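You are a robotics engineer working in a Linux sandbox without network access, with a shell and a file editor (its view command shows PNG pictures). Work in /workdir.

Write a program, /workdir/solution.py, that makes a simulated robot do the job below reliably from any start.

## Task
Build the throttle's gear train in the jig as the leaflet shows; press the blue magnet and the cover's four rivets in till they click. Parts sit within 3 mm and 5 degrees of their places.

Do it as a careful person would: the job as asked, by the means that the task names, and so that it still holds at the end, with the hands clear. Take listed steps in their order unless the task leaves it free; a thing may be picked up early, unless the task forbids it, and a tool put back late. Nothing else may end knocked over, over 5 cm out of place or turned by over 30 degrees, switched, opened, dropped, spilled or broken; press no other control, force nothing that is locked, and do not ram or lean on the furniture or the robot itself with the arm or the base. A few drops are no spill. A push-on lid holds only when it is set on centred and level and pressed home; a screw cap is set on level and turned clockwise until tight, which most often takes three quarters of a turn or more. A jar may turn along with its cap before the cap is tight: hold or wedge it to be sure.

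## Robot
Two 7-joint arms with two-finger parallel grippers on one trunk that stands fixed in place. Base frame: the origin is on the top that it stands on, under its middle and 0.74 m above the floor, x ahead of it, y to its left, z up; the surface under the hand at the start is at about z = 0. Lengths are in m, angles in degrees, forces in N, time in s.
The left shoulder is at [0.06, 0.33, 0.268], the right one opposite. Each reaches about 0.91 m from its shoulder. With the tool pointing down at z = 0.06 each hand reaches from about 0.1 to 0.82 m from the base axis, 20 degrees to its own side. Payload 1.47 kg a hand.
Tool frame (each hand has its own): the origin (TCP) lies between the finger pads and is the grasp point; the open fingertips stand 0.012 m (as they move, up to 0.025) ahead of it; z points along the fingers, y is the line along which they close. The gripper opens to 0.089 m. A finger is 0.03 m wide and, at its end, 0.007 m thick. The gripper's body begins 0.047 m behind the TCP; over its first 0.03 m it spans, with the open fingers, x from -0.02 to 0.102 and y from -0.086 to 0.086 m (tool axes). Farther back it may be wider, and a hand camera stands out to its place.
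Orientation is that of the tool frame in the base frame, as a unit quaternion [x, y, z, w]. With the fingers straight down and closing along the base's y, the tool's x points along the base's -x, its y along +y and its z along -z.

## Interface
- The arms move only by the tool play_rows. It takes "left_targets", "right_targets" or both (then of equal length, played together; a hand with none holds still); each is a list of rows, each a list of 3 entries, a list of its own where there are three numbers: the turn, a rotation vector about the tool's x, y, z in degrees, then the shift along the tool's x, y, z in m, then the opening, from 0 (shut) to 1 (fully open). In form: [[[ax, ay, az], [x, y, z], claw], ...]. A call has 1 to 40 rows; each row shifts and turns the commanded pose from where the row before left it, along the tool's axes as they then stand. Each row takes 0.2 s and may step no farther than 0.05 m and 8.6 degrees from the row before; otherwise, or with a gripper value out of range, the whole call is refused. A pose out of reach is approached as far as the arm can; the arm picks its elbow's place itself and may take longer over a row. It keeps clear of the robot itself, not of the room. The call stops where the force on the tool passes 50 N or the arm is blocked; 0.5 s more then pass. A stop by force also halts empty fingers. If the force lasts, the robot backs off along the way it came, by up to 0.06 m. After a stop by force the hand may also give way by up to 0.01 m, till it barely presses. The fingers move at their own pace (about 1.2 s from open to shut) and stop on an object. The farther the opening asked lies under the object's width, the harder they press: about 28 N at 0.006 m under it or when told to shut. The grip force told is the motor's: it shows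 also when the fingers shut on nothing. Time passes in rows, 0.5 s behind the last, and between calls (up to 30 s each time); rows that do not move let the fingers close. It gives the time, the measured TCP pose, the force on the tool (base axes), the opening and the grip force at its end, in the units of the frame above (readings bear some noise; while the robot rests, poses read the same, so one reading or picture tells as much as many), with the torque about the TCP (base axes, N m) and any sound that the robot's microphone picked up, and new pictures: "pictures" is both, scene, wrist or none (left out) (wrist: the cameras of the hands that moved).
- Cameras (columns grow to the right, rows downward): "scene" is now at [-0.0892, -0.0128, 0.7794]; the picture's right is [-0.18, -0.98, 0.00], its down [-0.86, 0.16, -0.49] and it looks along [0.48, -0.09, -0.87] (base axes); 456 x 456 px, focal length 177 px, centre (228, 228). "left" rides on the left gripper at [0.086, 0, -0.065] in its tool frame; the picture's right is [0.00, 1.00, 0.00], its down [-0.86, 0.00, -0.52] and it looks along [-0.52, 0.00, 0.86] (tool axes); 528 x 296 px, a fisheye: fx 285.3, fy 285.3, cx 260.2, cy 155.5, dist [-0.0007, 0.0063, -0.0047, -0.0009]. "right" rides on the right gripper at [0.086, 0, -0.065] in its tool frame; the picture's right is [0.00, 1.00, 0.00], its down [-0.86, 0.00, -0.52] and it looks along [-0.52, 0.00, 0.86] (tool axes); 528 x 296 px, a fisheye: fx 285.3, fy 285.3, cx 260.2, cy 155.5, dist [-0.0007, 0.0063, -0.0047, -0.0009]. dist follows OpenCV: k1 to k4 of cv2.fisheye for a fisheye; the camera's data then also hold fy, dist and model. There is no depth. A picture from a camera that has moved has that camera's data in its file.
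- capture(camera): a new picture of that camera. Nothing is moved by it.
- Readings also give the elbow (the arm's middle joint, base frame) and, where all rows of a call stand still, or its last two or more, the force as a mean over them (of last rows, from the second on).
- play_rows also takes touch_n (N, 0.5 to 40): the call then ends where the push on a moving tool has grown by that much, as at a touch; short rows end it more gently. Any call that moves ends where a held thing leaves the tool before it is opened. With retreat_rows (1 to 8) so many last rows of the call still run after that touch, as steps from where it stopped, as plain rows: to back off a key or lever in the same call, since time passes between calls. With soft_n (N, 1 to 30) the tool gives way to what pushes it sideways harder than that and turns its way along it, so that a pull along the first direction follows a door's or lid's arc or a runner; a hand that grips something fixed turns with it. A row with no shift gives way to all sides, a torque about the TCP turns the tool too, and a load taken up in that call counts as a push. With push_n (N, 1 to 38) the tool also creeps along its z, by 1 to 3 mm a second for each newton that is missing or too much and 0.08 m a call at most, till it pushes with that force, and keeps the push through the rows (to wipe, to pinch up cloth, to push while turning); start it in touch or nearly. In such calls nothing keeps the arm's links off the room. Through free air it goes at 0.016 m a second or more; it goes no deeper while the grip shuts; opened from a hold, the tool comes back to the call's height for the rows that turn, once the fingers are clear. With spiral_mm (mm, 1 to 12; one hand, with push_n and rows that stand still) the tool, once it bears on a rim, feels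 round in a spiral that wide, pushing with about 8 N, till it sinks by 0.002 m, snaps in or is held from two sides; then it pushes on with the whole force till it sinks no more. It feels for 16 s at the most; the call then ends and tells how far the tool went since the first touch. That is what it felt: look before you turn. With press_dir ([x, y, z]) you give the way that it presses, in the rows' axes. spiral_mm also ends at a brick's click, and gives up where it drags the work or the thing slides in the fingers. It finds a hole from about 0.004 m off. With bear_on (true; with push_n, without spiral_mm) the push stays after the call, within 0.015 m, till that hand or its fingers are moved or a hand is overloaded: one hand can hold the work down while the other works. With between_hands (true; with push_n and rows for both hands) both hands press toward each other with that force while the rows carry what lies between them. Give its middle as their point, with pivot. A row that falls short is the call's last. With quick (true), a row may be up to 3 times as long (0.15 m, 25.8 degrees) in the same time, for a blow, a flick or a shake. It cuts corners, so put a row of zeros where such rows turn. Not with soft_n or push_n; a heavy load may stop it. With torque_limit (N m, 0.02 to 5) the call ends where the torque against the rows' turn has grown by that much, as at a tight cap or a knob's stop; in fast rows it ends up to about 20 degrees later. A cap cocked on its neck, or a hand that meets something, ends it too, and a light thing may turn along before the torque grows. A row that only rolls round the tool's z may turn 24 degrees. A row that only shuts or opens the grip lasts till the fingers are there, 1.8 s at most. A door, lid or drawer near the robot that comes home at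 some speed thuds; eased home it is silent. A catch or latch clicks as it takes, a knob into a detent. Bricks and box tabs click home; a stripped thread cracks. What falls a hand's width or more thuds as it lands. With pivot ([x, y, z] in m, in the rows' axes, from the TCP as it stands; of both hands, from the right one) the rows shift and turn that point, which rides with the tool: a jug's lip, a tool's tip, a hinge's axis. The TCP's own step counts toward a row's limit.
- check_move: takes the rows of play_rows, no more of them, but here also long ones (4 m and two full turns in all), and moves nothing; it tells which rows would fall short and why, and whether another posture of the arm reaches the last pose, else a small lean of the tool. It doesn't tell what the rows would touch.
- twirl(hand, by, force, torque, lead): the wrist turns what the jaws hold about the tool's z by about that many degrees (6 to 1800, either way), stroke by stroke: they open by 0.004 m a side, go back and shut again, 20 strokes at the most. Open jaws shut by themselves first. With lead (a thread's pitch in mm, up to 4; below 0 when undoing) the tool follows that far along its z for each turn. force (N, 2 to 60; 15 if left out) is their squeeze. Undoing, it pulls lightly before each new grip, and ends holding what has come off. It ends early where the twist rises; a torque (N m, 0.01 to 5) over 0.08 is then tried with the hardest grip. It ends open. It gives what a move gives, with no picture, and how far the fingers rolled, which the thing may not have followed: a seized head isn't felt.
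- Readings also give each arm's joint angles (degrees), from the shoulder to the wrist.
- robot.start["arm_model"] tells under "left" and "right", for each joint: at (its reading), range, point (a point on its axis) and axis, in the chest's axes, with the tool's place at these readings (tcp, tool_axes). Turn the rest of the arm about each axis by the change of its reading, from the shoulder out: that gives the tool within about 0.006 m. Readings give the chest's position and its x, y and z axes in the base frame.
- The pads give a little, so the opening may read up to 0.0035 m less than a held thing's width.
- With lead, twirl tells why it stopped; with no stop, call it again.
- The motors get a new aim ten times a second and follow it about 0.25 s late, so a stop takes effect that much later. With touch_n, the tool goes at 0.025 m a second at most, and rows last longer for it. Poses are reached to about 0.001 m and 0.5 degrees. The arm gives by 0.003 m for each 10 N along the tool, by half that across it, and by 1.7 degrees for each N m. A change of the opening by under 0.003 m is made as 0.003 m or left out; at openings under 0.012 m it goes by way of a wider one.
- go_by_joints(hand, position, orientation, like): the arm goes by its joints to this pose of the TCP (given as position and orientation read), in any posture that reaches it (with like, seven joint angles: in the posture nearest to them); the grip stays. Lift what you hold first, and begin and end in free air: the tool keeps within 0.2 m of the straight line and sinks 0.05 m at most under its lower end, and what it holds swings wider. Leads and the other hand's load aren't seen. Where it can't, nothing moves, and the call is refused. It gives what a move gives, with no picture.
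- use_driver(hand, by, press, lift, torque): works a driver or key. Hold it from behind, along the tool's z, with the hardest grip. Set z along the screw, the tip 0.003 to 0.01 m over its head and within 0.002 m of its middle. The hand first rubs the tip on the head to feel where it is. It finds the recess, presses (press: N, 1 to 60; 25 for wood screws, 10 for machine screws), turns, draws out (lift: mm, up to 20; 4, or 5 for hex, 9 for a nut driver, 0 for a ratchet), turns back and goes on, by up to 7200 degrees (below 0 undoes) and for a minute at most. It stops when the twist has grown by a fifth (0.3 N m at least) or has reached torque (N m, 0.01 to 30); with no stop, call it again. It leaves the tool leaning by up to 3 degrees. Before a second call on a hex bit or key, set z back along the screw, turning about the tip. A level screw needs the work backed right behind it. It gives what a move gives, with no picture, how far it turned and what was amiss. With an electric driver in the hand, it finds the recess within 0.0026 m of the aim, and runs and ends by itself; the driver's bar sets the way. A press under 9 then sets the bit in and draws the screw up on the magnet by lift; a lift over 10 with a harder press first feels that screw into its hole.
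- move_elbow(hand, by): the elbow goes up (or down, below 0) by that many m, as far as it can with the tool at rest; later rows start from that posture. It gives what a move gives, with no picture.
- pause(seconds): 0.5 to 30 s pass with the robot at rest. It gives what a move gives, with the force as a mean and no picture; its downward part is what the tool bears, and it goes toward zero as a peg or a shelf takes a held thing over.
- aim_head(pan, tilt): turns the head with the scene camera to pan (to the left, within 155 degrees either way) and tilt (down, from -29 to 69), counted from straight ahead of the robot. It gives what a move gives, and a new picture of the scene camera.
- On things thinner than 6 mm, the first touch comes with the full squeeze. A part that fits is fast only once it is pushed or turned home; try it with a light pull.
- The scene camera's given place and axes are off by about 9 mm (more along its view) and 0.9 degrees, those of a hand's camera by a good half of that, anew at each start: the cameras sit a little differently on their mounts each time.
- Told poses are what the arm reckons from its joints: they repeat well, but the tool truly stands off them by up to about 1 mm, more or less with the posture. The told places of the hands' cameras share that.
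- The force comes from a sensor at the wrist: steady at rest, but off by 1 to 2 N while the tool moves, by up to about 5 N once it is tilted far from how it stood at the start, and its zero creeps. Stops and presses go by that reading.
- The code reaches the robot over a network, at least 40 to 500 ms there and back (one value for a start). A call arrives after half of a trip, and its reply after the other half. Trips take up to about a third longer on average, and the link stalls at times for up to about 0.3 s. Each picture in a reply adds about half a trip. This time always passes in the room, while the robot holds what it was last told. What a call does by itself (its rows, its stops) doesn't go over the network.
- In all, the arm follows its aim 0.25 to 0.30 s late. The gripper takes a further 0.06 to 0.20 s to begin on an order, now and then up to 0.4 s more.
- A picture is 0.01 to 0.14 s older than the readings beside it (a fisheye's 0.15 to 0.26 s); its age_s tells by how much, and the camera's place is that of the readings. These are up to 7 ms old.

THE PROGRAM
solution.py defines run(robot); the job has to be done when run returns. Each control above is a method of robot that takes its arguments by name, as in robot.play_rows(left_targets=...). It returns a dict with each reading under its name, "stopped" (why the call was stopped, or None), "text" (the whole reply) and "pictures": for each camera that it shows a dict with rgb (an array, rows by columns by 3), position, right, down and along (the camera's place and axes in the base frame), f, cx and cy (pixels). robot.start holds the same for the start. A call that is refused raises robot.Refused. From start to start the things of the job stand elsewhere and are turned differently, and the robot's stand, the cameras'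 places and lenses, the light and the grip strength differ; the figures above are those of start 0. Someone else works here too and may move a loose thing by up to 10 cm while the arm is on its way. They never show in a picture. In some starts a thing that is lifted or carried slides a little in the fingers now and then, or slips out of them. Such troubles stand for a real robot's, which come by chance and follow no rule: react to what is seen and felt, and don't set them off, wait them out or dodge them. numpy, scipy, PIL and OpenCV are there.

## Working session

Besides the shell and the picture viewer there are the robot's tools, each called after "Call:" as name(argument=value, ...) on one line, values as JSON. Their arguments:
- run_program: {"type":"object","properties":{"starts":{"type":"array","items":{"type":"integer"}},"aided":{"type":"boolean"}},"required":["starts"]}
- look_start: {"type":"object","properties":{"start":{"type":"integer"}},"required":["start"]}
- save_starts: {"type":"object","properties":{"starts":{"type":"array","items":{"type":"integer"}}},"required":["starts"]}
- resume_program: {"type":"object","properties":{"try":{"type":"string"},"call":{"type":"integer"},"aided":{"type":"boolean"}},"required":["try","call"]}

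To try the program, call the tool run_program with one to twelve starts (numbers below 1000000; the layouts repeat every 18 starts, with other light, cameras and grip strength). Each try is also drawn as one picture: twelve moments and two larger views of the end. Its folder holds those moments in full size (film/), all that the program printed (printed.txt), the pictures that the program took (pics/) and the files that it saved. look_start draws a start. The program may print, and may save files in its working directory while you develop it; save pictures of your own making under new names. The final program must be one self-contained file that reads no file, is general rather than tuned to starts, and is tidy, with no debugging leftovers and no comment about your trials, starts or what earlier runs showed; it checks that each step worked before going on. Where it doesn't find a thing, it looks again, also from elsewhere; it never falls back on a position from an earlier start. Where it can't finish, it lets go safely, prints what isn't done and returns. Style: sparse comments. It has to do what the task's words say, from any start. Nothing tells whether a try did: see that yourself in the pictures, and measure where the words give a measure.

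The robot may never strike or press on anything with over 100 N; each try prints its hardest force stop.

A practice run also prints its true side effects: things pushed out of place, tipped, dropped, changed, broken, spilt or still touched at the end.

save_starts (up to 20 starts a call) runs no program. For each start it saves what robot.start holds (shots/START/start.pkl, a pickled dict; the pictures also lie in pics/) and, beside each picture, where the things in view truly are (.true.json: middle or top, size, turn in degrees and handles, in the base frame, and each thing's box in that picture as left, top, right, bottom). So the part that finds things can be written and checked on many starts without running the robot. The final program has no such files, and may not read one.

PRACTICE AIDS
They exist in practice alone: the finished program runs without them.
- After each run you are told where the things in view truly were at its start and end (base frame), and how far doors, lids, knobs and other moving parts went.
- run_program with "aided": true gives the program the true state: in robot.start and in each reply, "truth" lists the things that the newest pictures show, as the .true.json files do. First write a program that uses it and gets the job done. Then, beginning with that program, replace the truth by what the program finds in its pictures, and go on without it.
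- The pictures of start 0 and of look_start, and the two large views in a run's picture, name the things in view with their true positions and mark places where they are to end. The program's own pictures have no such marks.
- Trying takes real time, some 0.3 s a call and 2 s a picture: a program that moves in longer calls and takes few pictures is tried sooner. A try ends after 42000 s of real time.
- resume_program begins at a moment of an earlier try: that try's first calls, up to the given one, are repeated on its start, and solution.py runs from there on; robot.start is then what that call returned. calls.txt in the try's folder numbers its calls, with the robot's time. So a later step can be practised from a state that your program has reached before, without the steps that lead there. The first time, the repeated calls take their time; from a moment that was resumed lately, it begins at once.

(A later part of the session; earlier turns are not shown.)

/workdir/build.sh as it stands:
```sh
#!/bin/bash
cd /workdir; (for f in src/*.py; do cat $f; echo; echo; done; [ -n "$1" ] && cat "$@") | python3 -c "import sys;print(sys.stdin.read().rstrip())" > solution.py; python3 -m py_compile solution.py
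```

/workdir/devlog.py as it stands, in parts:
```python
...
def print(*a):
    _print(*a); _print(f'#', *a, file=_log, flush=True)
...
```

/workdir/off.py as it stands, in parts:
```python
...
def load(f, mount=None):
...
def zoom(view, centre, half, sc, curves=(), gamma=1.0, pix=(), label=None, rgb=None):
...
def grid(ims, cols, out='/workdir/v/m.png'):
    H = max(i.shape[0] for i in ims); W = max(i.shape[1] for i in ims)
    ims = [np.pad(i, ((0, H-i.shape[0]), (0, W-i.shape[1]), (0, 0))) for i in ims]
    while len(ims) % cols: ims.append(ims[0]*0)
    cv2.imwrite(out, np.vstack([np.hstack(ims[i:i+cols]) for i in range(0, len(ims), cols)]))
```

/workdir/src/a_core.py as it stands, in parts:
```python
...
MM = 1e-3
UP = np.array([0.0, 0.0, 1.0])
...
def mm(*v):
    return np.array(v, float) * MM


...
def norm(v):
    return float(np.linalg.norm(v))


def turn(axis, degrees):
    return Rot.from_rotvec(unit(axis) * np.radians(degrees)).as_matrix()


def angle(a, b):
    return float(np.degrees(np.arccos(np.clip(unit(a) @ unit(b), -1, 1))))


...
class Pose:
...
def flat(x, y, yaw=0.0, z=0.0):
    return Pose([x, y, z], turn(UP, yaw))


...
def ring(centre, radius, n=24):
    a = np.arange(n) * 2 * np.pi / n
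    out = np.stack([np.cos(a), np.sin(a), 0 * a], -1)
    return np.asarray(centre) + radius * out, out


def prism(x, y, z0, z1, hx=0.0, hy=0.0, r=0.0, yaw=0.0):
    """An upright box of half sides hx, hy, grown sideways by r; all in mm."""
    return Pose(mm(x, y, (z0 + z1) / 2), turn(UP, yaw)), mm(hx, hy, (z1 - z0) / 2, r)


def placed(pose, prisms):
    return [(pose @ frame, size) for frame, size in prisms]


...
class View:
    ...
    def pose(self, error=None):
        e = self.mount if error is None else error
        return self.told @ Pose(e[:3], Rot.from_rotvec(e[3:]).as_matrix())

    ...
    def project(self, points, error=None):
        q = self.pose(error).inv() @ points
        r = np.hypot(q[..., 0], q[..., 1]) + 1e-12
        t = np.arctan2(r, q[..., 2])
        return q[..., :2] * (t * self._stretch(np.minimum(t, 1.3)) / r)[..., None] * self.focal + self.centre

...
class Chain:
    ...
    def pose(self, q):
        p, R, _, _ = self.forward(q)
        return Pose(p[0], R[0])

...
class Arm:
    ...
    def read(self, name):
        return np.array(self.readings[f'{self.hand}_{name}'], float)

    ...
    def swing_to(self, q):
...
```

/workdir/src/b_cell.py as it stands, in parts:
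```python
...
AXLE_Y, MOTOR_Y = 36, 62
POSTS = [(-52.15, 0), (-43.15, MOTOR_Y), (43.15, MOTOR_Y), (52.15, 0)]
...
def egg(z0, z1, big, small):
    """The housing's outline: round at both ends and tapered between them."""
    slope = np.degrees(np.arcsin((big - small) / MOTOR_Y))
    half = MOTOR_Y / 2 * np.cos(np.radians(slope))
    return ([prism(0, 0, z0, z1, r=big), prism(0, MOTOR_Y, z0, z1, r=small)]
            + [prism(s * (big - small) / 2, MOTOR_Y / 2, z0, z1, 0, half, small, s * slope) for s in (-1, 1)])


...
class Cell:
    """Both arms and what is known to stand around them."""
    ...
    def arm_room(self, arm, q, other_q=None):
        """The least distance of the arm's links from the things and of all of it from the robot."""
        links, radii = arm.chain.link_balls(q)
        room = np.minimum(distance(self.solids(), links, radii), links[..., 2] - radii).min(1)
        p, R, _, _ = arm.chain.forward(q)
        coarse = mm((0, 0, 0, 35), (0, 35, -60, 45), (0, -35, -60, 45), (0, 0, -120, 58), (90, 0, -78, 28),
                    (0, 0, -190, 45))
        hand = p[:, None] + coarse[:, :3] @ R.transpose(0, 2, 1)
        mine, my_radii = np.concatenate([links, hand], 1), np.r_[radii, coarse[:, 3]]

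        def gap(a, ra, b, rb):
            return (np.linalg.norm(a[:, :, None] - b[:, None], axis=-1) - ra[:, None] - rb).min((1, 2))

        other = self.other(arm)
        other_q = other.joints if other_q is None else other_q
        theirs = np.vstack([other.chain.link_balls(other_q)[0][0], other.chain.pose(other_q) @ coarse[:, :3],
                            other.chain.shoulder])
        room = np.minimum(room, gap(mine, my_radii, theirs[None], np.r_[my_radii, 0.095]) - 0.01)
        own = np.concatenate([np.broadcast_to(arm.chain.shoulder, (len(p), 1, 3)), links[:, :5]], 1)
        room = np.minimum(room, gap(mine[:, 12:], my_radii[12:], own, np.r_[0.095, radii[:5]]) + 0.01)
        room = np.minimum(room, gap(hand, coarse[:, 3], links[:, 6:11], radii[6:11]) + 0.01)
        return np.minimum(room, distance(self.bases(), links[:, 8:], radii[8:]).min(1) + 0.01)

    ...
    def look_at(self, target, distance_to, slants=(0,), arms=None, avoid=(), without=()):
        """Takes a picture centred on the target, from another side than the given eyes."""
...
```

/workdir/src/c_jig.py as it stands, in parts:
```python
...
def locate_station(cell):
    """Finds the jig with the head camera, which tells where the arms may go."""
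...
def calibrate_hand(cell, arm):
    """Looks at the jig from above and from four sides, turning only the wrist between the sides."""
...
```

View /workdir/v/m.png

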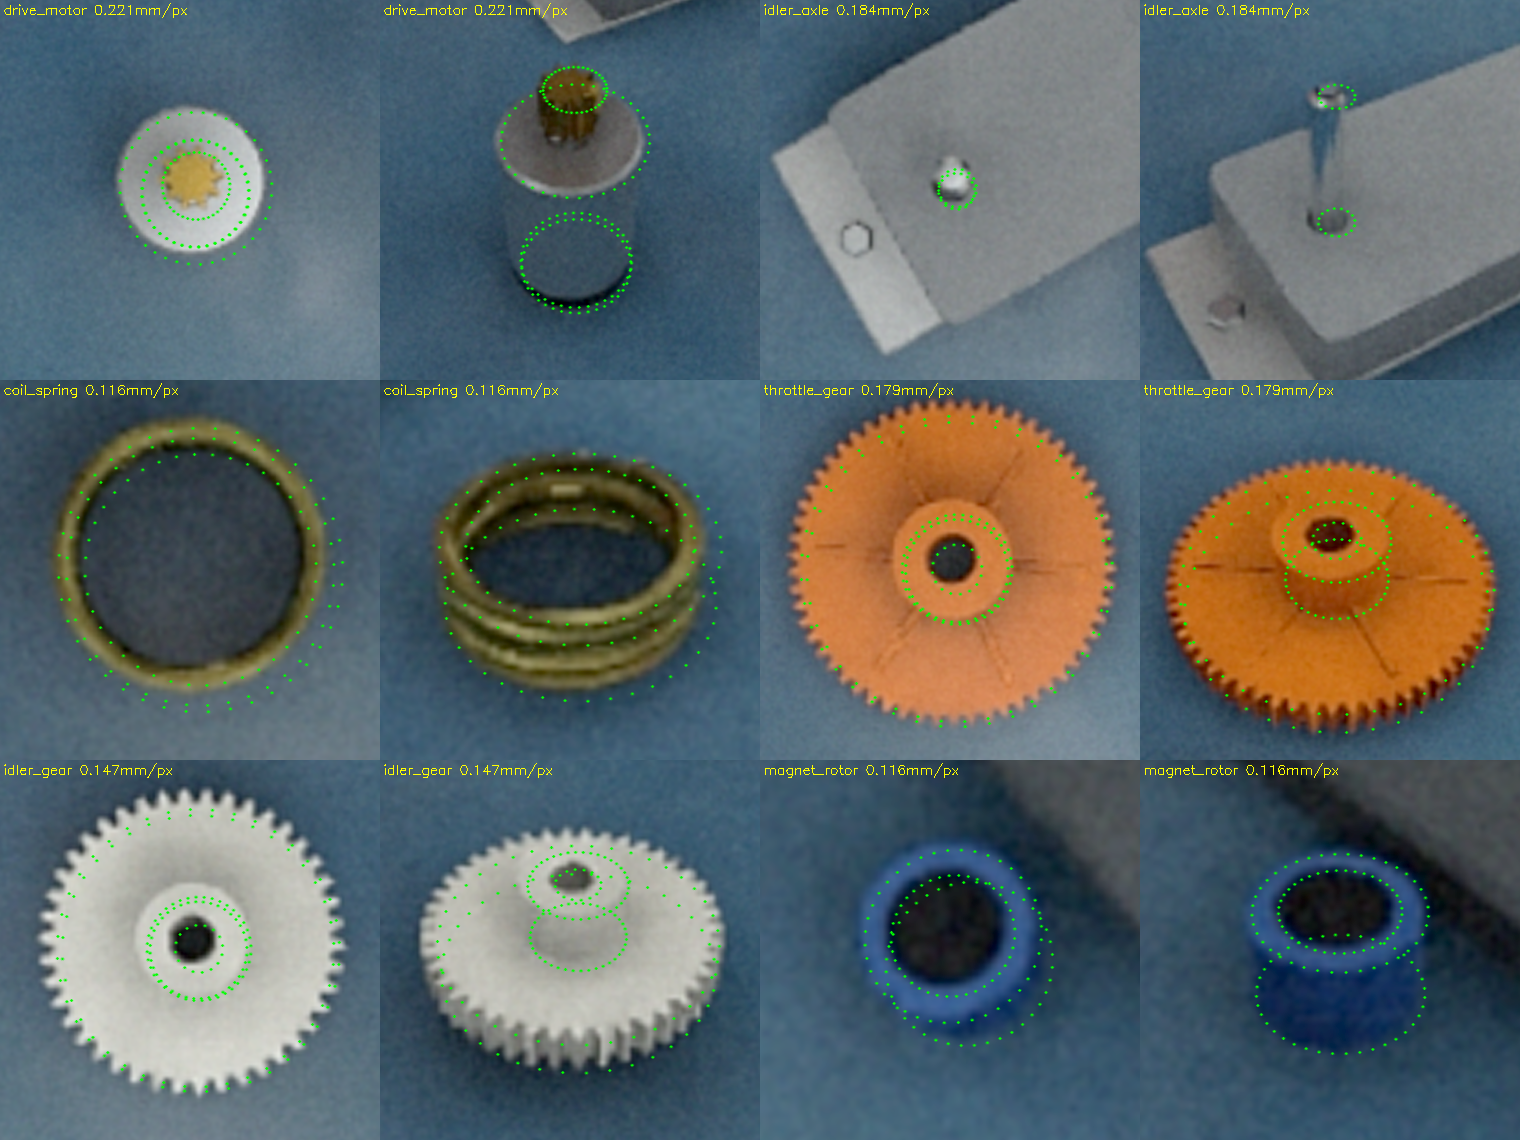

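```bash
cd /workdir && cat > t2.py <<'EOF'
from off import *
MR = np.array([-2.56,0.26,-10.67,-9.14,2.6,-6.74])*1e-3
t = load('runs/010_start6/v_033_run.pkl').truth
for x in t: print({k: v for k, v in x.items() if k != 'box'})
ims = []
F = flat(0.397, -0.183, 20) @ flat(0, -0.0253)
def rect(x0,x1,y0,y1,z): return np.vstack([np.linspace(mm(*a,z), mm(*b,z), 10) for a,b in (((x0,y0),(x1,y0)),((x1,y0),(x1,y1)),((x1,y1),(x0,y1)),((x0,y1),(x0,y0)))])
cur = [ring(mm(x,y,25.5), r*MM, 14)[0] for x,y in POSTS for r in (3.3, 7.5)] + [ring(mm(0,0,47), 36*MM, 50)[0], ring(mm(0,62,47), 27*MM, 50)[0], rect(-9,9,10,41,69), rect(-9.5,9.5,-28.3,0.6,47)]
for k in range(3):
    v = load(f'runs/004_start6/x_cover_{k}.pkl', MR); p = (397,-183,35)
    d = norm(v.eye - mm(*p)); h = 85e-3/d*285
    ims.append(zoom(v, mm(*p), h, 260/h, [F @ c for c in cur], gamma=0.45))
for k in range(2):
    v = load(f'runs/004_start6/x_cover_{k+1}.pkl', MR); p = (397,-183,35)
    d = norm(v.eye - mm(*p)); h = 85e-3/d*285
    ims.append(zoom(v, mm(*p), h, 260/h, gamma=0.45))
v = load(f'runs/004_start6/x_rivet_0.pkl', MR); p = min([(240,-348,7),(328,-296,7),(246,27,7)], key=lambda p: norm(v.project(mm(*p))-v.centre))
d = norm(v.eye - mm(*p)); h = 22e-3/d*285
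ims.append(zoom(v, mm(*p), h, 260/h, gamma=0.7, label=f'{22/260:.4f} slant {angle(v.eye-mm(*p), UP):.0f}'))
grid(ims, 3)
EOF
python3 t2.py
```

```text
{'name': 'drive motor', 'centre': [0.304, 0.415, 0.032], 'size': [0.03, 0.03, 0.064], 'yaw': 172.0, 'tilt': 0, 'foot_top_z': [0.0, 0.064]}
{'name': 'idler axle', 'centre': [0.4, 0.345, 0.029], 'size': [0.006, 0.006, 0.046], 'yaw': -90.0, 'tilt': 0, 'foot_top_z': [0.006, 0.052]}
{'name': 'coil spring', 'centre': [0.321, 0.266, 0.006], 'size': [0.032, 0.032, 0.012], 'yaw': -63.0, 'tilt': 0, 'foot_top_z': [0.0, 0.012]}
{'name': 'throttle gear', 'centre': [0.231, 0.226, 0.008], 'size': [0.057, 0.057, 0.016], 'yaw': 176.0, 'tilt': 0, 'foot_top_z': [0.0, 0.016]}
{'name': 'idler gear', 'centre': [0.184, 0.094, 0.014], 'size': [0.041, 0.041, 0.027], 'yaw': -130.0, 'tilt': 0, 'foot_top_z': [0.0, 0.027]}
{'name': 'gear cover', 'centre': [0.397, -0.183, 0.035], 'size': [0.125, 0.121, 0.069], 'yaw': -70.0, 'tilt': 0, 'foot_top_z': [0.0, 0.069]}
{'name': 'magnet rotor', 'centre': [0.35, 0.127, 0.007], 'size': [0.02, 0.02, 0.013], 'yaw': -92.0, 'tilt': 0, 'foot_top_z': [0.0, 0.013]}
{'name': 'push rivet', 'centre': [0.389, 0.177, 0.007], 'size': [0.014, 0.014, 0.026], 'yaw': 165.0, 'tilt': 90, 'foot_top_z': [0.0, 0.014]}
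{'name': 'push rivet', 'centre': [0.24, -0.348, 0.007], 'size': [0.014, 0.014, 0.026], 'yaw': -145.0, 'tilt': 90, 'foot_top_z': [0.0, 0.014]}
{'name': 'push rivet', 'centre': [0.246, 0.027, 0.007], 'size': [0.014, 0.014, 0.026], 'yaw': 30.0, 'tilt': 90, 'foot_top_z': [0.0, 0.014]}
{'name': 'push rivet', 'centre': [0.328, -0.296, 0.007], 'size': [0.014, 0.014, 0.026], 'yaw': -129.0, 'tilt': 90, 'foot_top_z': [0.0, 0.014]}
```

View /workdir/v/m.png

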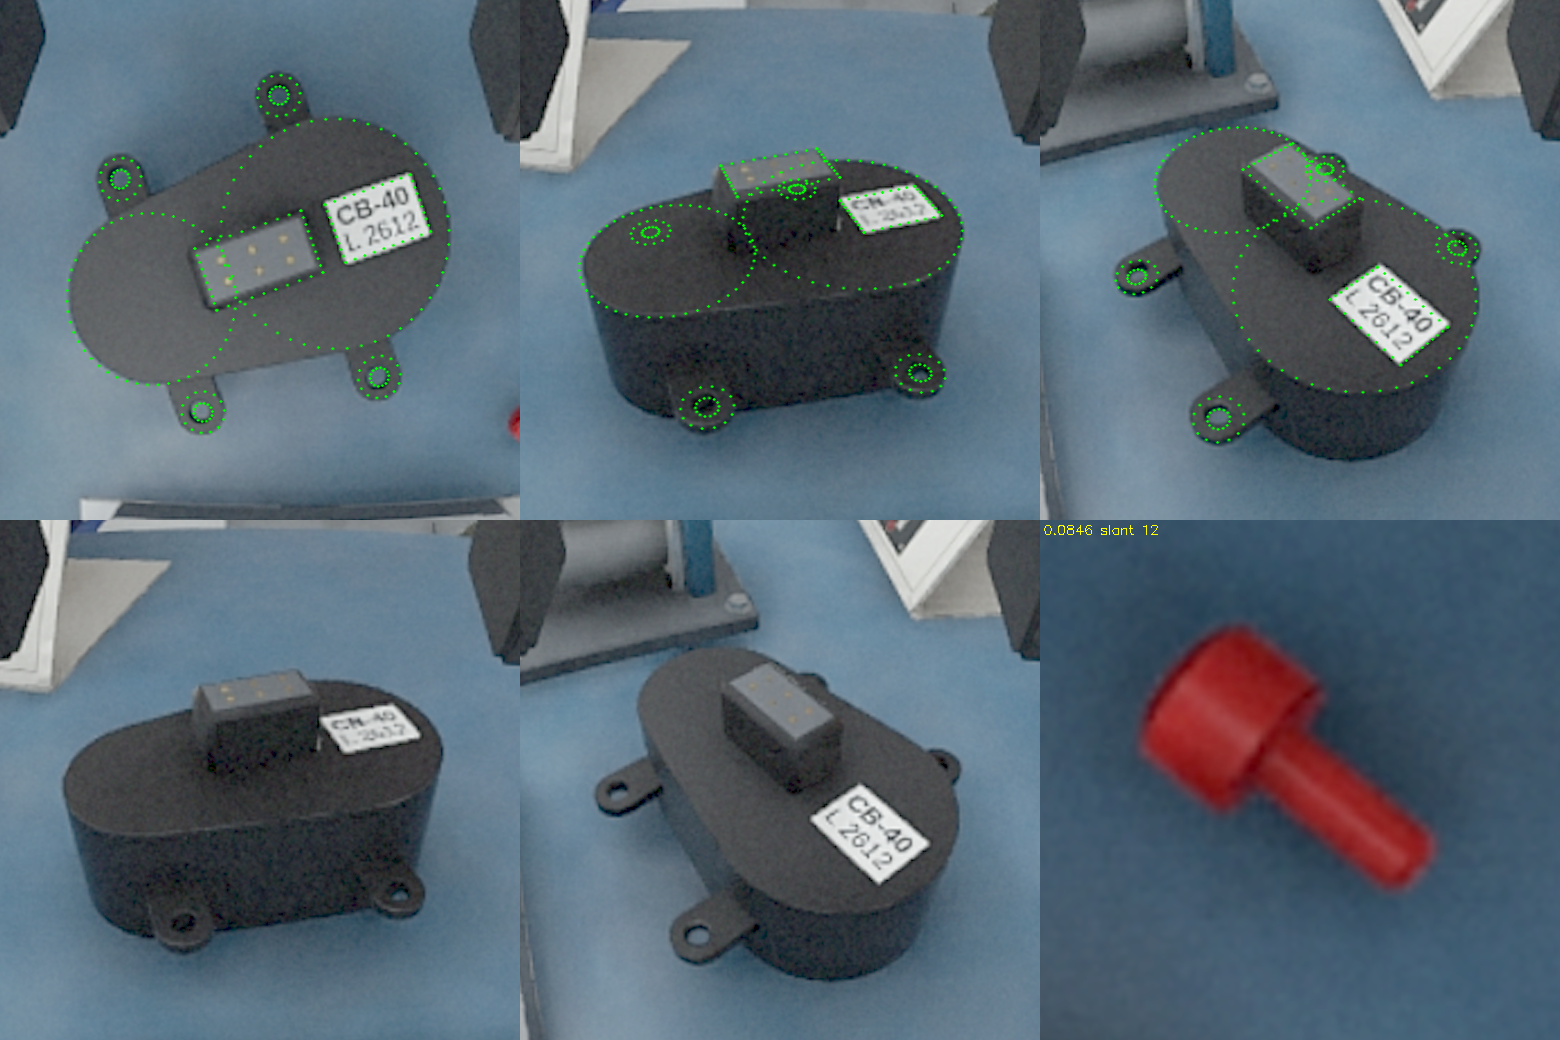

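```bash
cd /workdir && cat > src/d_parts.py <<'EOF'
# ---------------------------------------------------------------- the loose parts

# Round parts from the foot up, as they stand when fitted: (z0, z1, radius, colour) in mm.
PROFILES = {
    'motor': [(0, 3, 13, 'black'), (3, 50, 14.5, 'grey'), (50, 64, 5.5, 'brass')],
    'axle': [(0, 46, 3, 'grey')],
    'spring': [(0, 12, 15.3, 'brass')],
    'gear': [(0, 7.5, 28, 'orange'), (7.5, 16, 9.7, 'orange')],
    'magnet': [(0, 13, 9.8, 'blue')],
    'idler': [(0, 11, 9, 'white'), (11, 18.5, 20, 'white'), (18.5, 27, 7.2, 'white')],
    'rivet': [(0, 16, 2.9, 'red'), (16, 26, 7, 'red')],
}
EAR_TOP, COVER_TOP, PLUG_TOP, PLUG_Y = 25.5, 47, 69, 26
COVER = (egg(0, COVER_TOP, 36, 27) + [prism(0, PLUG_Y, COVER_TOP, PLUG_TOP, 9.5, 17)]
         + [prism(0, y, 22, EAR_TOP, abs(x), 0, 8.2) for x, y in POSTS[:2]])
HOLDER = [prism(40, 315, 0, 20, 25, 50), prism(40, 315, 0, 3, 25, 67)] + [prism(40, y, 3, 6, r=4) for y in (256, 374)]
RACK = [prism(-80, -202, 0, 20, 20, 78), prism(-80, -202, 0, 3, 20, 94)] + [prism(-80, y, 3, 6, r=4) for y in (-115, -289)]
LEAFLET = [(Pose(mm(0, 0, 132), turn([0, 1, 0], 29.3)) @ Pose(mm(20, 0, -10)), mm(40, 214, 152, 0))]


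class Part:
    def __init__(self, name):
        self.name = name
        self.profile = PROFILES.get(name)
        self.shape = [prism(0, 0, z0, z1, r=r) for z0, z1, r, _ in self.profile] if self.profile else COVER
        self.pose = self.grasp = None

    def prisms(self):
        return placed(self.pose, self.shape)

    def outline(self):
        """Points on the part's edges, in its own frame."""
        if self.profile:
            circles = [(0, 0, z, r) for z0, z1, r, _ in self.profile for z in (z0, z1)]
        else:
            circles = ([(0, y, z, r) for y, r in ((0, 36), (MOTOR_Y, 27)) for z in (0, COVER_TOP)]
                       + [(x, y, 22, 8.2) for x, y in POSTS] + [(0, PLUG_Y + y, PLUG_TOP, 9.5) for y in (-8, 8)])
        return np.vstack([ring(mm(x, y, z), r * MM, 16)[0] for x, y, z, r in circles])
EOF
cat > devtruth.py <<'EOF'
TRUE_NAMES = {'drive motor': 'motor', 'idler axle': 'axle', 'coil spring': 'spring', 'throttle gear': 'gear', 'idler gear': 'idler', 'gear cover': 'cover', 'magnet rotor': 'magnet', 'push rivet': 'rivet'}
def true_pose(t):
    c = np.array(t['centre']); n = TRUE_NAMES.get(t['name'])
    if n is None: return flat(c[0], c[1], t['yaw'] + 90)
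    if n == 'cover': return flat(c[0], c[1], t['yaw'] + 90, c[2] - 0.0345) @ flat(0, -0.0253)
    h = PROFILES[n][-1][1] * MM
    return Pose(c, turn(UP, t['yaw']) @ turn([0, 1, 0], t['tilt'])) @ Pose([0, 0, -h / 2])
EOF
cat > ex5.py <<'EOF'
def run(robot):
    cell = Cell(robot)
    locate_station(cell)
    known = {}
    def learn():
        for t in cell.readings.get('truth', []): known[t['name'], tuple(np.round(t['centre'], 2))] = t
    learn()
    for h, spots in (('left', [(-130, 290), (90, 330), (100, 60)]), ('right', [(-140, -20), (70, -270), (-130, -280)])):
        arm = cell.arms[h]
        calibrate_hand(cell, arm)
        for x, y in spots:
            try: cell.look_at(cell.jig @ mm(x, y, 0), 0.41, (0, 15), [arm]); learn()
            except Trouble as e: print('survey', x, y, e)
    pickle.dump(dict(mount={h: a.mount for h, a in cell.arms.items()}, jig={h: (a.jig.p, a.jig.R) for h, a in cell.arms.items()}, truth=list(known.values())), open('cal.pkl', 'wb'))
    del cell.fixtures['unknown']
    cell.fixtures['racks'] = placed(cell.jig, HOLDER + RACK)
    for t in known.values():
        if t['name'] in TRUE_NAMES:
            p = Part(TRUE_NAMES[t['name']]); p.pose = true_pose(t); p.c = np.array(t['centre']); cell.parts.append(p)
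        else: cell.fixtures['leaflet'] = placed(true_pose(t), LEAFLET)
    def close(p):
        try:
            d = 0.22 if p.name == 'cover' else 0.17
            v = cell.look_at(p.c, d, (0, 20), without=[p])
            cell.look_at(p.c, d, (40, 25), [a for a in cell.arms.values() if a.mount is v.mount], [v.eye], [p])
        except Trouble as e: print(p.name, e)
    for p in sorted(cell.parts, key=lambda p: p.c[1]): close(p)
EOF
./build.sh devlog.py devtruth.py ex5.py; python3 - <<'EOF'
import pickle, json, glob, numpy as np
for n in range(18):
    T = {}
    for f in glob.glob(f'/workdir/shots/{n}/pics/*.true.json'):
        d = json.load(open(f)); d = d if isinstance(d, list) else d.get('things', d)
        for t in d: T[t['name'], tuple(t['centre'])] = t
    print(n, [(k[0][:8], t['tilt']) for k, t in T.items() if t['tilt'] not in (0, 90) or (t['tilt']==90 and 'rivet' not in k[0])], len(T))
EOF
```

```text
0 [('idler ge', 42)] 12
1 [] 11
2 [] 12
3 [] 12
4 [('push riv', 180)] 12
5 [] 12
6 [] 12
7 [] 12
8 [] 12
9 [] 12
10 [] 12
11 [] 12
12 [] 12
13 [] 12
14 [('push riv', 109)] 12
15 [] 12
16 [] 12
17 [] 12
```

Call:
run_program(starts=[108,112,118,121,122,119], aided=true)

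```text
start 108: the program ran to its end; ended at 122 s after 84 calls; force stops 0; side effects: none; picture: runs/011_start108/film.png
truly, at the start (base frame, m): drive motor middle [0.489, -0.106, 0.032], turned -82.0 degrees; idler axle middle [0.4, 0.295, 0.029], turned -90.0 degrees; coil spring middle [0.324, 0.11, 0.006], turned -151.0 degrees; throttle gear middle [0.245, 0.247, 0.008], turned 172.0 degrees; idler gear middle [0.444, 0.235, 0.014], turned 157.0 degrees; gear cover middle [0.434, -0.424, 0.035], turned 62.0 degrees; magnet rotor middle [0.273, 0.084, 0.007], turned 11.0 degrees; push rivet middle [0.182, 0.087, 0.007], turned 28.0 degrees; push rivet middle [0.456, 0.09, 0.007], turned 145.0 degrees; push rivet middle [0.336, -0.191, 0.007], turned -77.0 degrees; push rivet middle [0.461, -0.224, 0.007], turned -100.0 degrees; gear train leaflet middle [0.657, -0.057, 0.133], turned -86.0 degrees
truly, at the end (base frame, m): drive motor middle [0.489, -0.106, 0.032], turned -82.0 degrees; idler axle middle [0.4, 0.295, 0.029], turned -90.0 degrees; coil spring middle [0.324, 0.11, 0.006], turned -151.0 degrees; throttle gear middle [0.245, 0.247, 0.008], turned 172.0 degrees; idler gear middle [0.444, 0.235, 0.014], turned 157.0 degrees; gear cover middle [0.517, -0.431, 0.035], turned 62.0 degrees; magnet rotor middle [0.273, 0.084, 0.007], turned 11.0 degrees; push rivet middle [0.182, 0.087, 0.007], turned 28.0 degrees; push rivet middle [0.456, 0.09, 0.007], turned 145.0 degrees; push rivet middle [0.336, -0.191, 0.007], turned -77.0 degrees; gear train leaflet middle [0.657, -0.057, 0.133], turned -86.0 degrees
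left 5 0.21 [ 0.66  1.96  1.16 -1.    2.53 -1.86] [360.25 -53.86   0.  ] 0.32
right 5 0.28 [  1.74   1.7  -12.17  -2.86   3.26   1.15] [360.28 -53.04   0.  ] -0.22

start 112: the program ran to its end; ended at 140 s after 86 calls; force stops 0; side effects: none; picture: runs/011_start112/film.png
truly, at the start (base frame, m): drive motor middle [0.474, 0.026, 0.032], turned 110.0 degrees; idler axle middle [0.4, 0.395, 0.029], turned -90.0 degrees; coil spring middle [0.203, 0.09, 0.006], turned 91.0 degrees; throttle gear middle [0.455, 0.236, 0.008], turned -42.0 degrees; idler gear middle [0.49, 0.232, 0.014], turned 4.0 degrees; gear cover middle [0.154, -0.121, 0.035], turned 157.0 degrees; magnet rotor middle [0.494, -0.106, 0.007], turned 55.0 degrees; push rivet middle [0.359, 0.229, 0.007], turned -78.0 degrees; push rivet middle [0.338, -0.06, 0.007], turned 20.0 degrees; push rivet middle [0.318, -0.025, 0.013], turned -95.0 degrees; push rivet middle [0.178, -0.269, 0.007], turned -31.0 degrees; gear train leaflet middle [0.662, 0.084, 0.133], turned -94.0 degrees
truly, at the end (base frame, m): drive motor middle [0.474, 0.026, 0.032], turned 110.0 degrees; idler axle middle [0.4, 0.395, 0.029], turned -90.0 degrees; throttle gear middle [0.455, 0.236, 0.008], turned -42.0 degrees; idler gear middle [0.49, 0.232, 0.014], turned 4.0 degrees; gear cover middle [0.154, -0.121, 0.035], turned 157.0 degrees; magnet rotor middle [0.494, -0.106, 0.007], turned 55.0 degrees; push rivet middle [0.359, 0.229, 0.007], turned -78.0 degrees; push rivet middle [0.338, -0.06, 0.007], turned 20.0 degrees; push rivet middle [0.318, -0.025, 0.013], turned -95.0 degrees; gear train leaflet middle [0.662, 0.084, 0.133], turned -94.0 degrees
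left 5 0.27 [ -1.37  -3.29  -0.53 -10.38  -2.38   4.5 ] [358.96  47.31   0.  ] 0.21
right 5 0.28 [ 2.05 -6.72  9.46 -1.63  2.07  2.82] [359.69  46.87   0.  ] -0.1
rivet no place to look from
axle no place to look from

start 118: the program ran to its end; ended at 155 s after 98 calls; force stops 0; side effects: none; picture: runs/011_start118/film.png
truly, at the start (base frame, m): drive motor middle [0.286, 0.098, 0.032], turned -94.0 degrees; idler axle middle [0.145, 0.138, 0.029], turned -45.0 degrees; coil spring middle [0.398, -0.025, 0.006], turned -32.0 degrees; throttle gear middle [0.177, 0.303, 0.008], turned -136.0 degrees; idler gear middle [0.109, -0.004, 0.014], turned 8.0 degrees; gear cover middle [0.54, -0.205, 0.035], turned 133.0 degrees; magnet rotor middle [0.235, 0.012, 0.007], turned 13.0 degrees; push rivet middle [0.168, -0.138, 0.007], turned -152.0 degrees; push rivet middle [0.458, -0.041, 0.007], turned -93.0 degrees; push rivet middle [0.375, -0.479, 0.007], turned -16.0 degrees; push rivet middle [0.461, -0.15, 0.007], turned 35.0 degrees; gear train leaflet middle [0.593, 0.045, 0.133], turned -48.0 degrees
truly, at the end (base frame, m): drive motor middle [0.286, 0.098, 0.032], turned -94.0 degrees; throttle gear middle [0.177, 0.303, 0.008], turned -136.0 degrees; idler gear middle [0.109, -0.004, 0.014], turned 8.0 degrees; gear cover middle [0.54, -0.205, 0.035], turned 133.0 degrees; push rivet middle [0.168, -0.138, 0.007], turned -152.0 degrees; push rivet middle [0.458, -0.041, 0.007], turned -93.0 degrees; push rivet middle [0.375, -0.479, 0.007], turned -16.0 degrees; push rivet middle [0.461, -0.15, 0.007], turned 35.0 degrees
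left 5 0.24 [-5.28  0.02 12.18  4.07 -6.29  1.57] [ 361.11 -135.82    0.  ] 45.15
right 5 0.31 [-0.27  2.49  0.78  0.57  9.65 -3.55] [ 363.15 -136.4     0.  ] 45.22
looking: a move was refused: it found no way there; nothing moved
looking: a move was refused: it found no way there; nothing moved
looking: a move was refused: it found no way there; nothing moved
gear no place to look from

start 121: the program ran to its end; ended at 129 s after 89 calls; force stops 0; side effects: none; picture: runs/011_start121/film.png
truly, at the start (base frame, m): drive motor middle [0.467, 0.273, 0.032], turned 16.0 degrees; idler axle middle [0.4, 0.345, 0.029], turned -90.0 degrees; coil spring middle [0.206, 0.163, 0.006], turned -76.0 degrees; throttle gear middle [0.3, 0.267, 0.008], turned -63.0 degrees; idler gear middle [0.312, 0.252, 0.02], turned 122.0 degrees; gear cover middle [0.448, -0.122, 0.035], turned 20.0 degrees; magnet rotor middle [0.165, -0.053, 0.007], turned -86.0 degrees; push rivet middle [0.277, 0.046, 0.007], turned -128.0 degrees; push rivet middle [0.26, -0.383, 0.007], turned -31.0 degrees; push rivet middle [0.387, -0.297, 0.007], turned 11.0 degrees; push rivet middle [0.501, -0.248, 0.007], turned 110.0 degrees; gear train leaflet middle [0.662, 0.115, 0.133], turned -86.0 degrees
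truly, at the end (base frame, m): drive motor middle [0.467, 0.273, 0.032], turned 16.0 degrees; idler axle middle [0.4, 0.345, 0.029], turned -90.0 degrees; coil spring middle [0.206, 0.163, 0.006], turned -76.0 degrees; throttle gear middle [0.3, 0.267, 0.008], turned -63.0 degrees; idler gear middle [0.312, 0.252, 0.02], turned 122.0 degrees; gear cover middle [0.448, -0.122, 0.035], turned 20.0 degrees; magnet rotor middle [0.165, -0.053, 0.007], turned -86.0 degrees; push rivet middle [0.277, 0.046, 0.007], turned -128.0 degrees; push rivet middle [0.387, -0.297, 0.007], turned 11.0 degrees; push rivet middle [0.501, -0.248, 0.007], turned 110.0 degrees; gear train leaflet middle [0.662, 0.115, 0.133], turned -86.0 degrees
left 5 0.2 [ 4.26  0.13  2.96 -1.38  8.58  0.23] [359.73  -1.82   0.  ] 0.04
right 5 0.27 [ 2.08  2.53  4.09  5.35  9.83 -7.21] [359.89  -2.64   0.  ] 0.27

start 122: the program ran to its end; ended at 127 s after 86 calls; force stops 0; side effects: none; picture: runs/011_start122/film.png
truly, at the start (base frame, m): drive motor middle [0.359, -0.004, 0.032], turned 33.0 degrees; idler axle middle [0.4, 0.195, 0.029], turned -90.0 degrees; coil spring middle [0.408, 0.31, 0.006], turned 121.0 degrees; throttle gear middle [0.319, 0.189, 0.008], turned -177.0 degrees; idler gear middle [0.24, 0.208, 0.014], turned -74.0 degrees; gear cover middle [0.418, -0.425, 0.035], turned 179.0 degrees; magnet rotor middle [0.211, -0.191, 0.007], turned 5.0 degrees; push rivet middle [0.303, -0.506, 0.007], turned 104.0 degrees; push rivet middle [0.442, -0.29, 0.007], turned -111.0 degrees; push rivet middle [0.246, -0.34, 0.007], turned -72.0 degrees; push rivet middle [0.437, -0.209, 0.01], turned -18.0 degrees; gear train leaflet middle [0.641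, -0.232, 0.133], turned -91.0 degrees
truly, at the end (base frame, m): drive motor middle [0.359, -0.004, 0.032], turned 33.0 degrees; idler axle middle [0.4, 0.195, 0.029], turned -90.0 degrees; coil spring middle [0.408, 0.31, 0.006], turned 121.0 degrees; throttle gear middle [0.319, 0.189, 0.008], turned -177.0 degrees; idler gear middle [0.24, 0.208, 0.014], turned -74.0 degrees; gear cover middle [0.418, -0.425, 0.035], turned 179.0 degrees; magnet rotor middle [0.211, -0.191, 0.007], turned 5.0 degrees; push rivet middle [0.303, -0.506, 0.007], turned 104.0 degrees; push rivet middle [0.442, -0.29, 0.007], turned -111.0 degrees; push rivet middle [0.246, -0.34, 0.007], turned -72.0 degrees; push rivet middle [0.437, -0.209, 0.01], turned -18.0 degrees
left 5 0.28 [ 5.56 -0.02 -5.46  0.79 -6.92  3.39] [ 359.93 -153.36    0.  ] -0.52
right 5 0.44 [-0.14 -2.56  2.5  -5.14  6.14 -8.77] [ 359.95 -153.86    0.  ] 0.3

start 119: the program ran to its end; ended at 131 s after 88 calls; force stops 0; side effects: none; picture: runs/011_start119/film.png
truly, at the start (base frame, m): drive motor middle [0.433, 0.512, 0.032], turned -178.0 degrees; idler axle middle [0.3, 0.445, 0.029], turned -90.0 degrees; coil spring middle [0.398, 0.032, 0.006], turned -105.0 degrees; throttle gear middle [0.166, 0.317, 0.008], turned -149.0 degrees; idler gear middle [0.199, 0.259, 0.014], turned -102.0 degrees; gear cover middle [0.209, -0.294, 0.035], turned 154.0 degrees; magnet rotor middle [0.404, 0.178, 0.007], turned 170.0 degrees; push rivet middle [0.374, 0.105, 0.007], turned 143.0 degrees; push rivet middle [0.388, -0.095, 0.007], turned 76.0 degrees; push rivet middle [0.151, 0.168, 0.007], turned -166.0 degrees; push rivet middle [0.291, -0.096, 0.007], turned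 -17.0 degrees; gear train leaflet middle [0.559, 0.035, 0.133], turned -90.0 degrees
truly, at the end (base frame, m): drive motor middle [0.433, 0.512, 0.032], turned -178.0 degrees; idler axle middle [0.3, 0.445, 0.029], turned -90.0 degrees; coil spring middle [0.398, 0.032, 0.006], turned -105.0 degrees; throttle gear middle [0.166, 0.317, 0.008], turned -149.0 degrees; idler gear middle [0.199, 0.259, 0.014], turned -102.0 degrees; gear cover middle [0.209, -0.294, 0.035], turned 154.0 degrees; magnet rotor middle [0.404, 0.178, 0.007], turned 170.0 degrees; push rivet middle [0.374, 0.105, 0.007], turned 143.0 degrees; push rivet middle [0.388, -0.095, 0.007], turned 76.0 degrees; push rivet middle [0.151, 0.168, 0.007], turned -166.0 degrees; push rivet middle [0.291, -0.096, 0.007], turned -17.0 degrees
left 5 0.22 [-2.95  0.03 -7.02 -4.82  9.18 -3.99] [259.41  96.85   0.  ] 0.1
right 5 0.24 [ 1.93  2.26 -9.58 -9.88 10.6  -5.58] [260.19  96.82   0.  ] 0.2
looking: a move was refused: it found no way there; nothing moved
looking: a move was refused: it found no way there; nothing moved
looking: a move was refused: it found no way there; nothing moved
rivet no place to look from
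looking: a move was refused: it found no way there; nothing moved
looking: a move was refused: it found no way there; nothing moved
looking: a move was refused: it found no way there; nothing moved
gear no place to look from
axle no place to look from
```

```bash
cd /workdir && grep -B2 -A0 REFUSED runs/011_start118/log.txt runs/011_start119/log.txt | cut -d/ -f3- | cut -c1-250 | grep -v "# looking"; python3 - <<'EOF'
import pickle, glob
last = None
for f in sorted(glob.glob('/workdir/runs/011_start108/v_*.pkl')):
    d = pickle.load(open(f,'rb')); c = [t['centre'] for t in d['truth'] if 'cover' in t['name']]
    if c and c != last: print(f, c, d['tool'][0].round(3)); last = c
EOF
grep -n "swing" runs/011_start108/log.txt | sed -n 17,26p | cut -c1-200
```

```text
log.txt-90 t144.4 cpu11 r swing_to<follow<travel<look_at  {'like': [78.0, 18.17, 0.04, 112.87, 3.28, 57.56, 16.07]} p [152.1, 150.8, 108.4] F [0.4, 0.3, 0.5] w 88.7 g 0.0 ('J', [77.0, 18.0, 1.0, 113.0, 3.0, 57.0, 16.0]) 
log.txt-91 t144.4 cpu11 r look<look_at<close<run   p [152.1, 150.8, 108.4] F [0.4, 0.3, 0.5] w 88.7 g None  taken
log.txt:REFUSED go_by_joints it found no way there; nothing moved [77.2278484459705, 13.508179026194316, 0.7985261507687085, 108.78373782927342, 2.7296909312181867, 66.20134991822734, 16.597224963428687]
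log.txt:REFUSED go_by_joints it found no way there; nothing moved [77.2278484459705, 13.508179026194316, 0.7985261507687085, 108.78373782927342, 2.7296909312181867, 66.20134991822734, 16.597224963428687]
log.txt:REFUSED go_by_joints it found no way there; nothing moved [77.2278484459705, 13.508179026194316, 0.7985261507687085, 108.78373782927342, 2.7296909312181867, 66.20134991822734, 16.597224963428687]
--
log.txt-62 t93.3 cpu9 r swing_to<follow<travel<look_at  {'like': [0.01, -34.51, 0.0, 128.15, -0.0, 86.36, -29.99]} p [359.9, -330.7, 348.6] F [0.0, 0.4, -0.1] w 88.7 g 0.0 ('J', [0.0, -34.0, -0.0, 128.0, 0.0, 87.0, -30.0]) 
log.txt-63 t95.1 cpu9 r swing_to<follow<travel<look_at  {'like': [38.14, -8.15, -0.26, 117.29, 3.66, 74.2, 6.02]} p [383.5, -60.6, 275.8] F [0.1, 0.1, -0.3] w 88.7 g 0.1 ('J', [37.0, -8.0, 1.0, 117.0, 4.0, 74.0, 6.0]) 
log.txt:REFUSED go_by_joints it found no way there; nothing moved [75.87764030530911, 18.101821043416518, -0.01394402398889838, 106.5786860803586, 7.322599551876351, 61.80511830086663, 42.0308392412407]
log.txt:REFUSED go_by_joints it found no way there; nothing moved [75.87316502352283, 18.101812027738873, -0.008985021074749966, 106.57872808425594, 7.3208995616004415, 61.80494839653283, 42.03204188463076]
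log.txt:REFUSED go_by_joints it found no way there; nothing moved [75.87291910242004, 18.10181153586426, -0.008712519123690754, 106.578730392137, 7.320806145345102, 61.80493906126266, 42.03210797121082]
--
log.txt-70 t110.0 cpu10 r swing_to<follow<travel<look_at  {'like': [72.6, 36.78, -0.01, 87.59, 10.06, 58.73, 67.12]} p [212.8, 259.3, 93.7] F [0.1, 0.4, -0.3] w 88.7 g 0.1 ('J', [73.0, 37.0, 0.0, 88.0, 10.0, 59.0, 67.0]) 
log.txt-71 t110.0 cpu10 r look<look_at<close<run   p [212.8, 259.3, 93.7] F [0.1, 0.4, -0.3] w 88.7 g None  taken
log.txt:REFUSED go_by_joints it found no way there; nothing moved [72.53042703335683, 32.83722700903605, -0.008958492727373368, 83.71500756983241, 9.22589716412108, 66.46616153329468, 68.57647764305472]
log.txt:REFUSED go_by_joints it found no way there; nothing moved [72.53042703335683, 32.83722700903605, -0.008958492727373368, 83.71500756983241, 9.22589716412108, 66.46616153329468, 68.57647764305472]
log.txt:REFUSED go_by_joints it found no way there; nothing moved [72.53042703335683, 32.83722700903605, -0.008958492727373368, 83.71500756983241, 9.22589716412108, 66.46616153329468, 68.57647764305472]
/workdir/runs/011_start108/v_003_calibrate_hand.pkl [[0.434, -0.424, 0.035]] [0.388 0.031 0.25 ]
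/workdir/runs/011_start108/v_042_close.pkl [[0.517, -0.431, 0.035]] [ 0.462 -0.264  0.077]
30:29 t48.9 cpu7 r swing_to<follow<travel<calibrate_hand  {'like': [45.61, -3.04, -0.0, 130.48, -0.0, 52.56, 135.0]} p [362.0, -20.8, 170.1] F [0.0, 0.1, 0.0] w 88.7 g 0.2 ('J', [36.0, -3.0, 9.0, 131.
33:31 t52.4 cpu7 r swing_to<follow<travel<look_at  {'like': [78.35, -65.15, 1.59, 158.03, -23.4, 67.62, 54.57]} p [186.0, -92.4, 310.0] F [0.2, 0.0, 0.8] w 88.7 g 0.1 ('J', [78.0, -65.0, 2.0, 158.0, -
35:33 t55.0 cpu8 r swing_to<follow<travel<look_at  {'like': [4.38, -56.17, -2.27, 157.61, -4.38, 47.61, 4.68]} p [389.6, -323.5, 310.3] F [0.1, -0.2, 0.3] w 88.7 g 0.1 ('J', [4.0, -56.0, -2.0, 157.0, 
37:35 t56.9 cpu8 r swing_to<follow<travel<look_at  {'like': [-0.7, -71.68, -0.17, 155.12, 0.05, 80.57, -0.75]} p [271.0, -332.4, 310.3] F [0.2, -0.1, 0.2] w 88.7 g 0.0 ('J', [-1.0, -72.0, -0.0, 155.0,
39:37 t60.0 cpu8 r swing_to<follow<travel<look_at  {'like': [-29.03, -24.36, -0.13, 159.24, 46.33, 37.59, -94.81]} p [398.9, -443.9, 155.0] F [0.2, 0.3, -0.1] w 88.7 g 0.1 ('J', [-27.0, -24.0, -2.0, 1
41:39 t62.4 cpu8 r swing_to<follow<travel<look_at  {'like': [-5.34, -19.89, 0.03, 151.7, -10.68, 43.47, -117.82]} p [411.4, -384.1, 152.8] F [-0.1, -0.3, 0.8] w 88.7 g 0.1 ('J', [-6.0, -20.0, 0.0, 152
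43:41 t64.8 cpu8 r swing_to<follow<travel<look_at  {'like': [-3.41, 6.61, 0.0, 139.21, 45.42, 46.2, -129.03]} p [461.5, -264.4, 76.6] F [0.0, 0.1, 0.0] w 88.7 g 0.0 ('J', [2.0, 7.0, -5.0, 139.0, 46.0,
45:43 t67.2 cpu8 r swing_to<follow<travel<look_at  {'like': [18.03, -1.23, 0.0, 146.63, -13.78, 29.26, -120.21]} p [448.2, -216.9, 86.9] F [0.1, -0.4, 0.1] w 88.7 g 0.0 ('J', [14.0, -1.0, 4.0, 146.0, 
47:45 t69.8 cpu8 r swing_to<follow<travel<look_at  {'like': [3.27, -15.65, -0.05, 164.13, 50.52, 41.75, -128.39]} p [335.5, -231.5, 77.0] F [0.1, 0.2, 0.0] w 88.7 g 0.1 ('J', [4.0, -16.0, -1.0, 164.0,
49:47 t72.3 cpu8 r swing_to<follow<travel<look_at  {'like': [32.26, -20.45, 0.05, 164.96, -15.05, 32.18, -105.14]} p [323.4, -182.9, 87.2] F [0.2, -0.1, 0.2] w 88.7 g 0.1 ('J', [32.0, -20.0, 0.0, 165.
```

```bash
cd /workdir && sed -n 60,66p runs/011_start119/calls.txt | cut -c1-200; cat > ex6.py <<'EOF'
def run(robot):
    import pickle
    print(list(robot.start.keys()))
    arm = type('A', (), {})()
    q = np.array([75.87, 18.1, 0, 106.58, 7.32, 61.8, 42.03])
    cell = Cell(robot); arm = cell.arms['right']
    for name, qq in (('refused', q), ('j1 70', q - [6,0,0,0,0,0,0]), ('j1 65', q - [11,0,0,0,0,0,0]), ('lower', q + [0,8,0,0,0,-8,0]), ('j1 85', q + [9,8,0,0,0,-8,0])):
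        goal = arm.chain.pose(qq); s = arm.pose
        row = arm.row(np.degrees(Rot.from_matrix(s.R.T @ goal.R).as_rotvec()), (goal.p - s.p) @ s.R)
        print(name, goal.p.round(3), robot.check_move(right_targets=[row])['text'][:400])
    print(cell.arms['left'].joints)
    for d in (10, 7, 4, 2, 0):
        try: arm.swing_to(q - [d,0,0,0,0,0,0]); print('ok', d)
        except Trouble as e: print(d, e)
    r = robot.aim_head(pan=0, tilt=60)
    for d in (4, 2, 0):
        try: arm.swing_to(q - [d,0,0,0,0,0,0]); print('ok', d)
        except Trouble as e: print(d, e)
EOF
./build.sh ex6.py
```

```text
60 89.6 s capture
61 91.0 s go_by_joints
62 93.3 s go_by_joints
63 95.1 s go_by_joints
64 98.6 s go_by_joints
65 98.8 s capture
66 101.4 s go_by_joints
```

Call:
resume_program(try="011_start119", call=63, aided=true)

```text
start 119: the program ran to its end; ended at 106 s after 14 calls; force stops 0; side effects: none; picture: runs/012_start119/film.png
truly, at the start (base frame, m): drive motor middle [0.433, 0.512, 0.032], turned -178.0 degrees; idler axle middle [0.3, 0.445, 0.029], turned -90.0 degrees; coil spring middle [0.398, 0.032, 0.006], turned -105.0 degrees; throttle gear middle [0.166, 0.317, 0.008], turned -149.0 degrees; idler gear middle [0.199, 0.259, 0.014], turned -102.0 degrees; gear cover middle [0.209, -0.294, 0.035], turned 154.0 degrees; magnet rotor middle [0.404, 0.178, 0.007], turned 170.0 degrees; push rivet middle [0.374, 0.105, 0.007], turned 143.0 degrees; push rivet middle [0.388, -0.095, 0.007], turned 76.0 degrees; push rivet middle [0.151, 0.168, 0.007], turned -166.0 degrees; push rivet middle [0.291, -0.096, 0.007], turned -17.0 degrees; gear train leaflet middle [0.559, 0.035, 0.133], turned -90.0 degrees
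truly, at the end (base frame, m): drive motor middle [0.433, 0.512, 0.032], turned -178.0 degrees; coil spring middle [0.398, 0.032, 0.006], turned -105.0 degrees; throttle gear middle [0.166, 0.317, 0.008], turned -149.0 degrees; idler gear middle [0.199, 0.259, 0.014], turned -102.0 degrees; gear cover middle [0.209, -0.294, 0.035], turned 154.0 degrees; magnet rotor middle [0.404, 0.178, 0.007], turned 170.0 degrees; push rivet middle [0.374, 0.105, 0.007], turned 143.0 degrees; push rivet middle [0.388, -0.095, 0.007], turned 76.0 degrees; push rivet middle [0.151, 0.168, 0.007], turned -166.0 degrees; push rivet middle [0.291, -0.096, 0.007], turned -17.0 degrees; gear train leaflet middle [0.559, 0.035, 0.133], turned -90.0 degrees
['stopped', 'text', 't', 'left_position', 'left_orientation', 'left_contact_force', 'left_wrist_torque', 'left_gripper_width', 'left_grip_force', 'left_joint angles', 'left_elbow', 'right_position', 'right_orientation', 'right_contact_force', 'right_wrist_torque', 'right_gripper_width', 'right_grip_force', 'right_joint angles', 'right_elbow', 'chest position', 'chest axes', 'head pan, tilt', 'truth', 'pictures', 'arm_model']
refused [0.163 0.175 0.146] right hand would fall short: row 1 (row 1: the arm would meet the other arm; short by 0.012 m and 0.0 degrees; no clear posture reaches the last pose from here; it does with the tool turned by [13.0, 7.0, -2.0] degrees about the base axes)
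j1 70 [0.216 0.162 0.146] every row is in reach
j1 65 [0.258 0.146 0.146] every row is in reach
lower [0.17  0.188 0.08 ] every row is in reach
j1 85 [0.088 0.199 0.08 ] right hand would fall short: row 1 (row 1: the arm would meet the other arm; short by 0.081 m and 2.0 degrees; no clear posture reaches the last pose from here; it does with the tool turned by [23.0, 18.0, -4.0] degrees about the base axes)
[-58.  -40.7  -1.4 131.9  -0.9  88.6   1.1]
ok 10
ok 7
ok 4
ok 2
0 a move was refused: it found no way there; nothing moved
ok 4
ok 2
0 a move was refused: it found no way there; nothing moved
```

```bash
cd /workdir && sed -i 's/np.r_\[my_radii, 0.095\]) - 0.01)/np.r_[my_radii, 0.095]) - 0.05)/' src/b_cell.py && cat >> off.py <<'EOF'
exec(open('/workdir/devtruth.py').read())
def dataset(run, pat='*'):
    cal = pickle.load(open(f'/workdir/runs/{run}/cal.pkl', 'rb'))
    views = []
    for f in sorted(glob.glob(f'/workdir/runs/{run}/v_{pat}.pkl')):
        v = load(f); v.mount = cal['mount'][v.hand]; views.append(v)
    return cal, views
RUNS = [f'011_start{n}' for n in (108, 112, 118, 119, 121, 122)]
EOF
cat > t2.py <<'EOF'
from off import *
ims = []
for run in RUNS:
    cal, views = dataset(run, '*close')
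    for n in ('motor', 'axle', 'spring', 'gear', 'magnet', 'idler', 'rivet', 'cover'):
        best = min([(norm(v.project(np.array(t['centre'])) - v.centre) + (0 if angle(v.eye - t['centre'], UP) > 18 else 30), k, t['centre']) for k, v in enumerate(views) for t in v.truth if TRUE_NAMES.get(t['name']) == n])
        h = 95 if n == 'cover' else 60
        ims.append(zoom(views[best[1]], best[2], h, 100/h, label=run[-3:] + views[best[1]].hand[0]))
grid(ims, 8)
EOF
python3 t2.py
```

```text
(no output)
```

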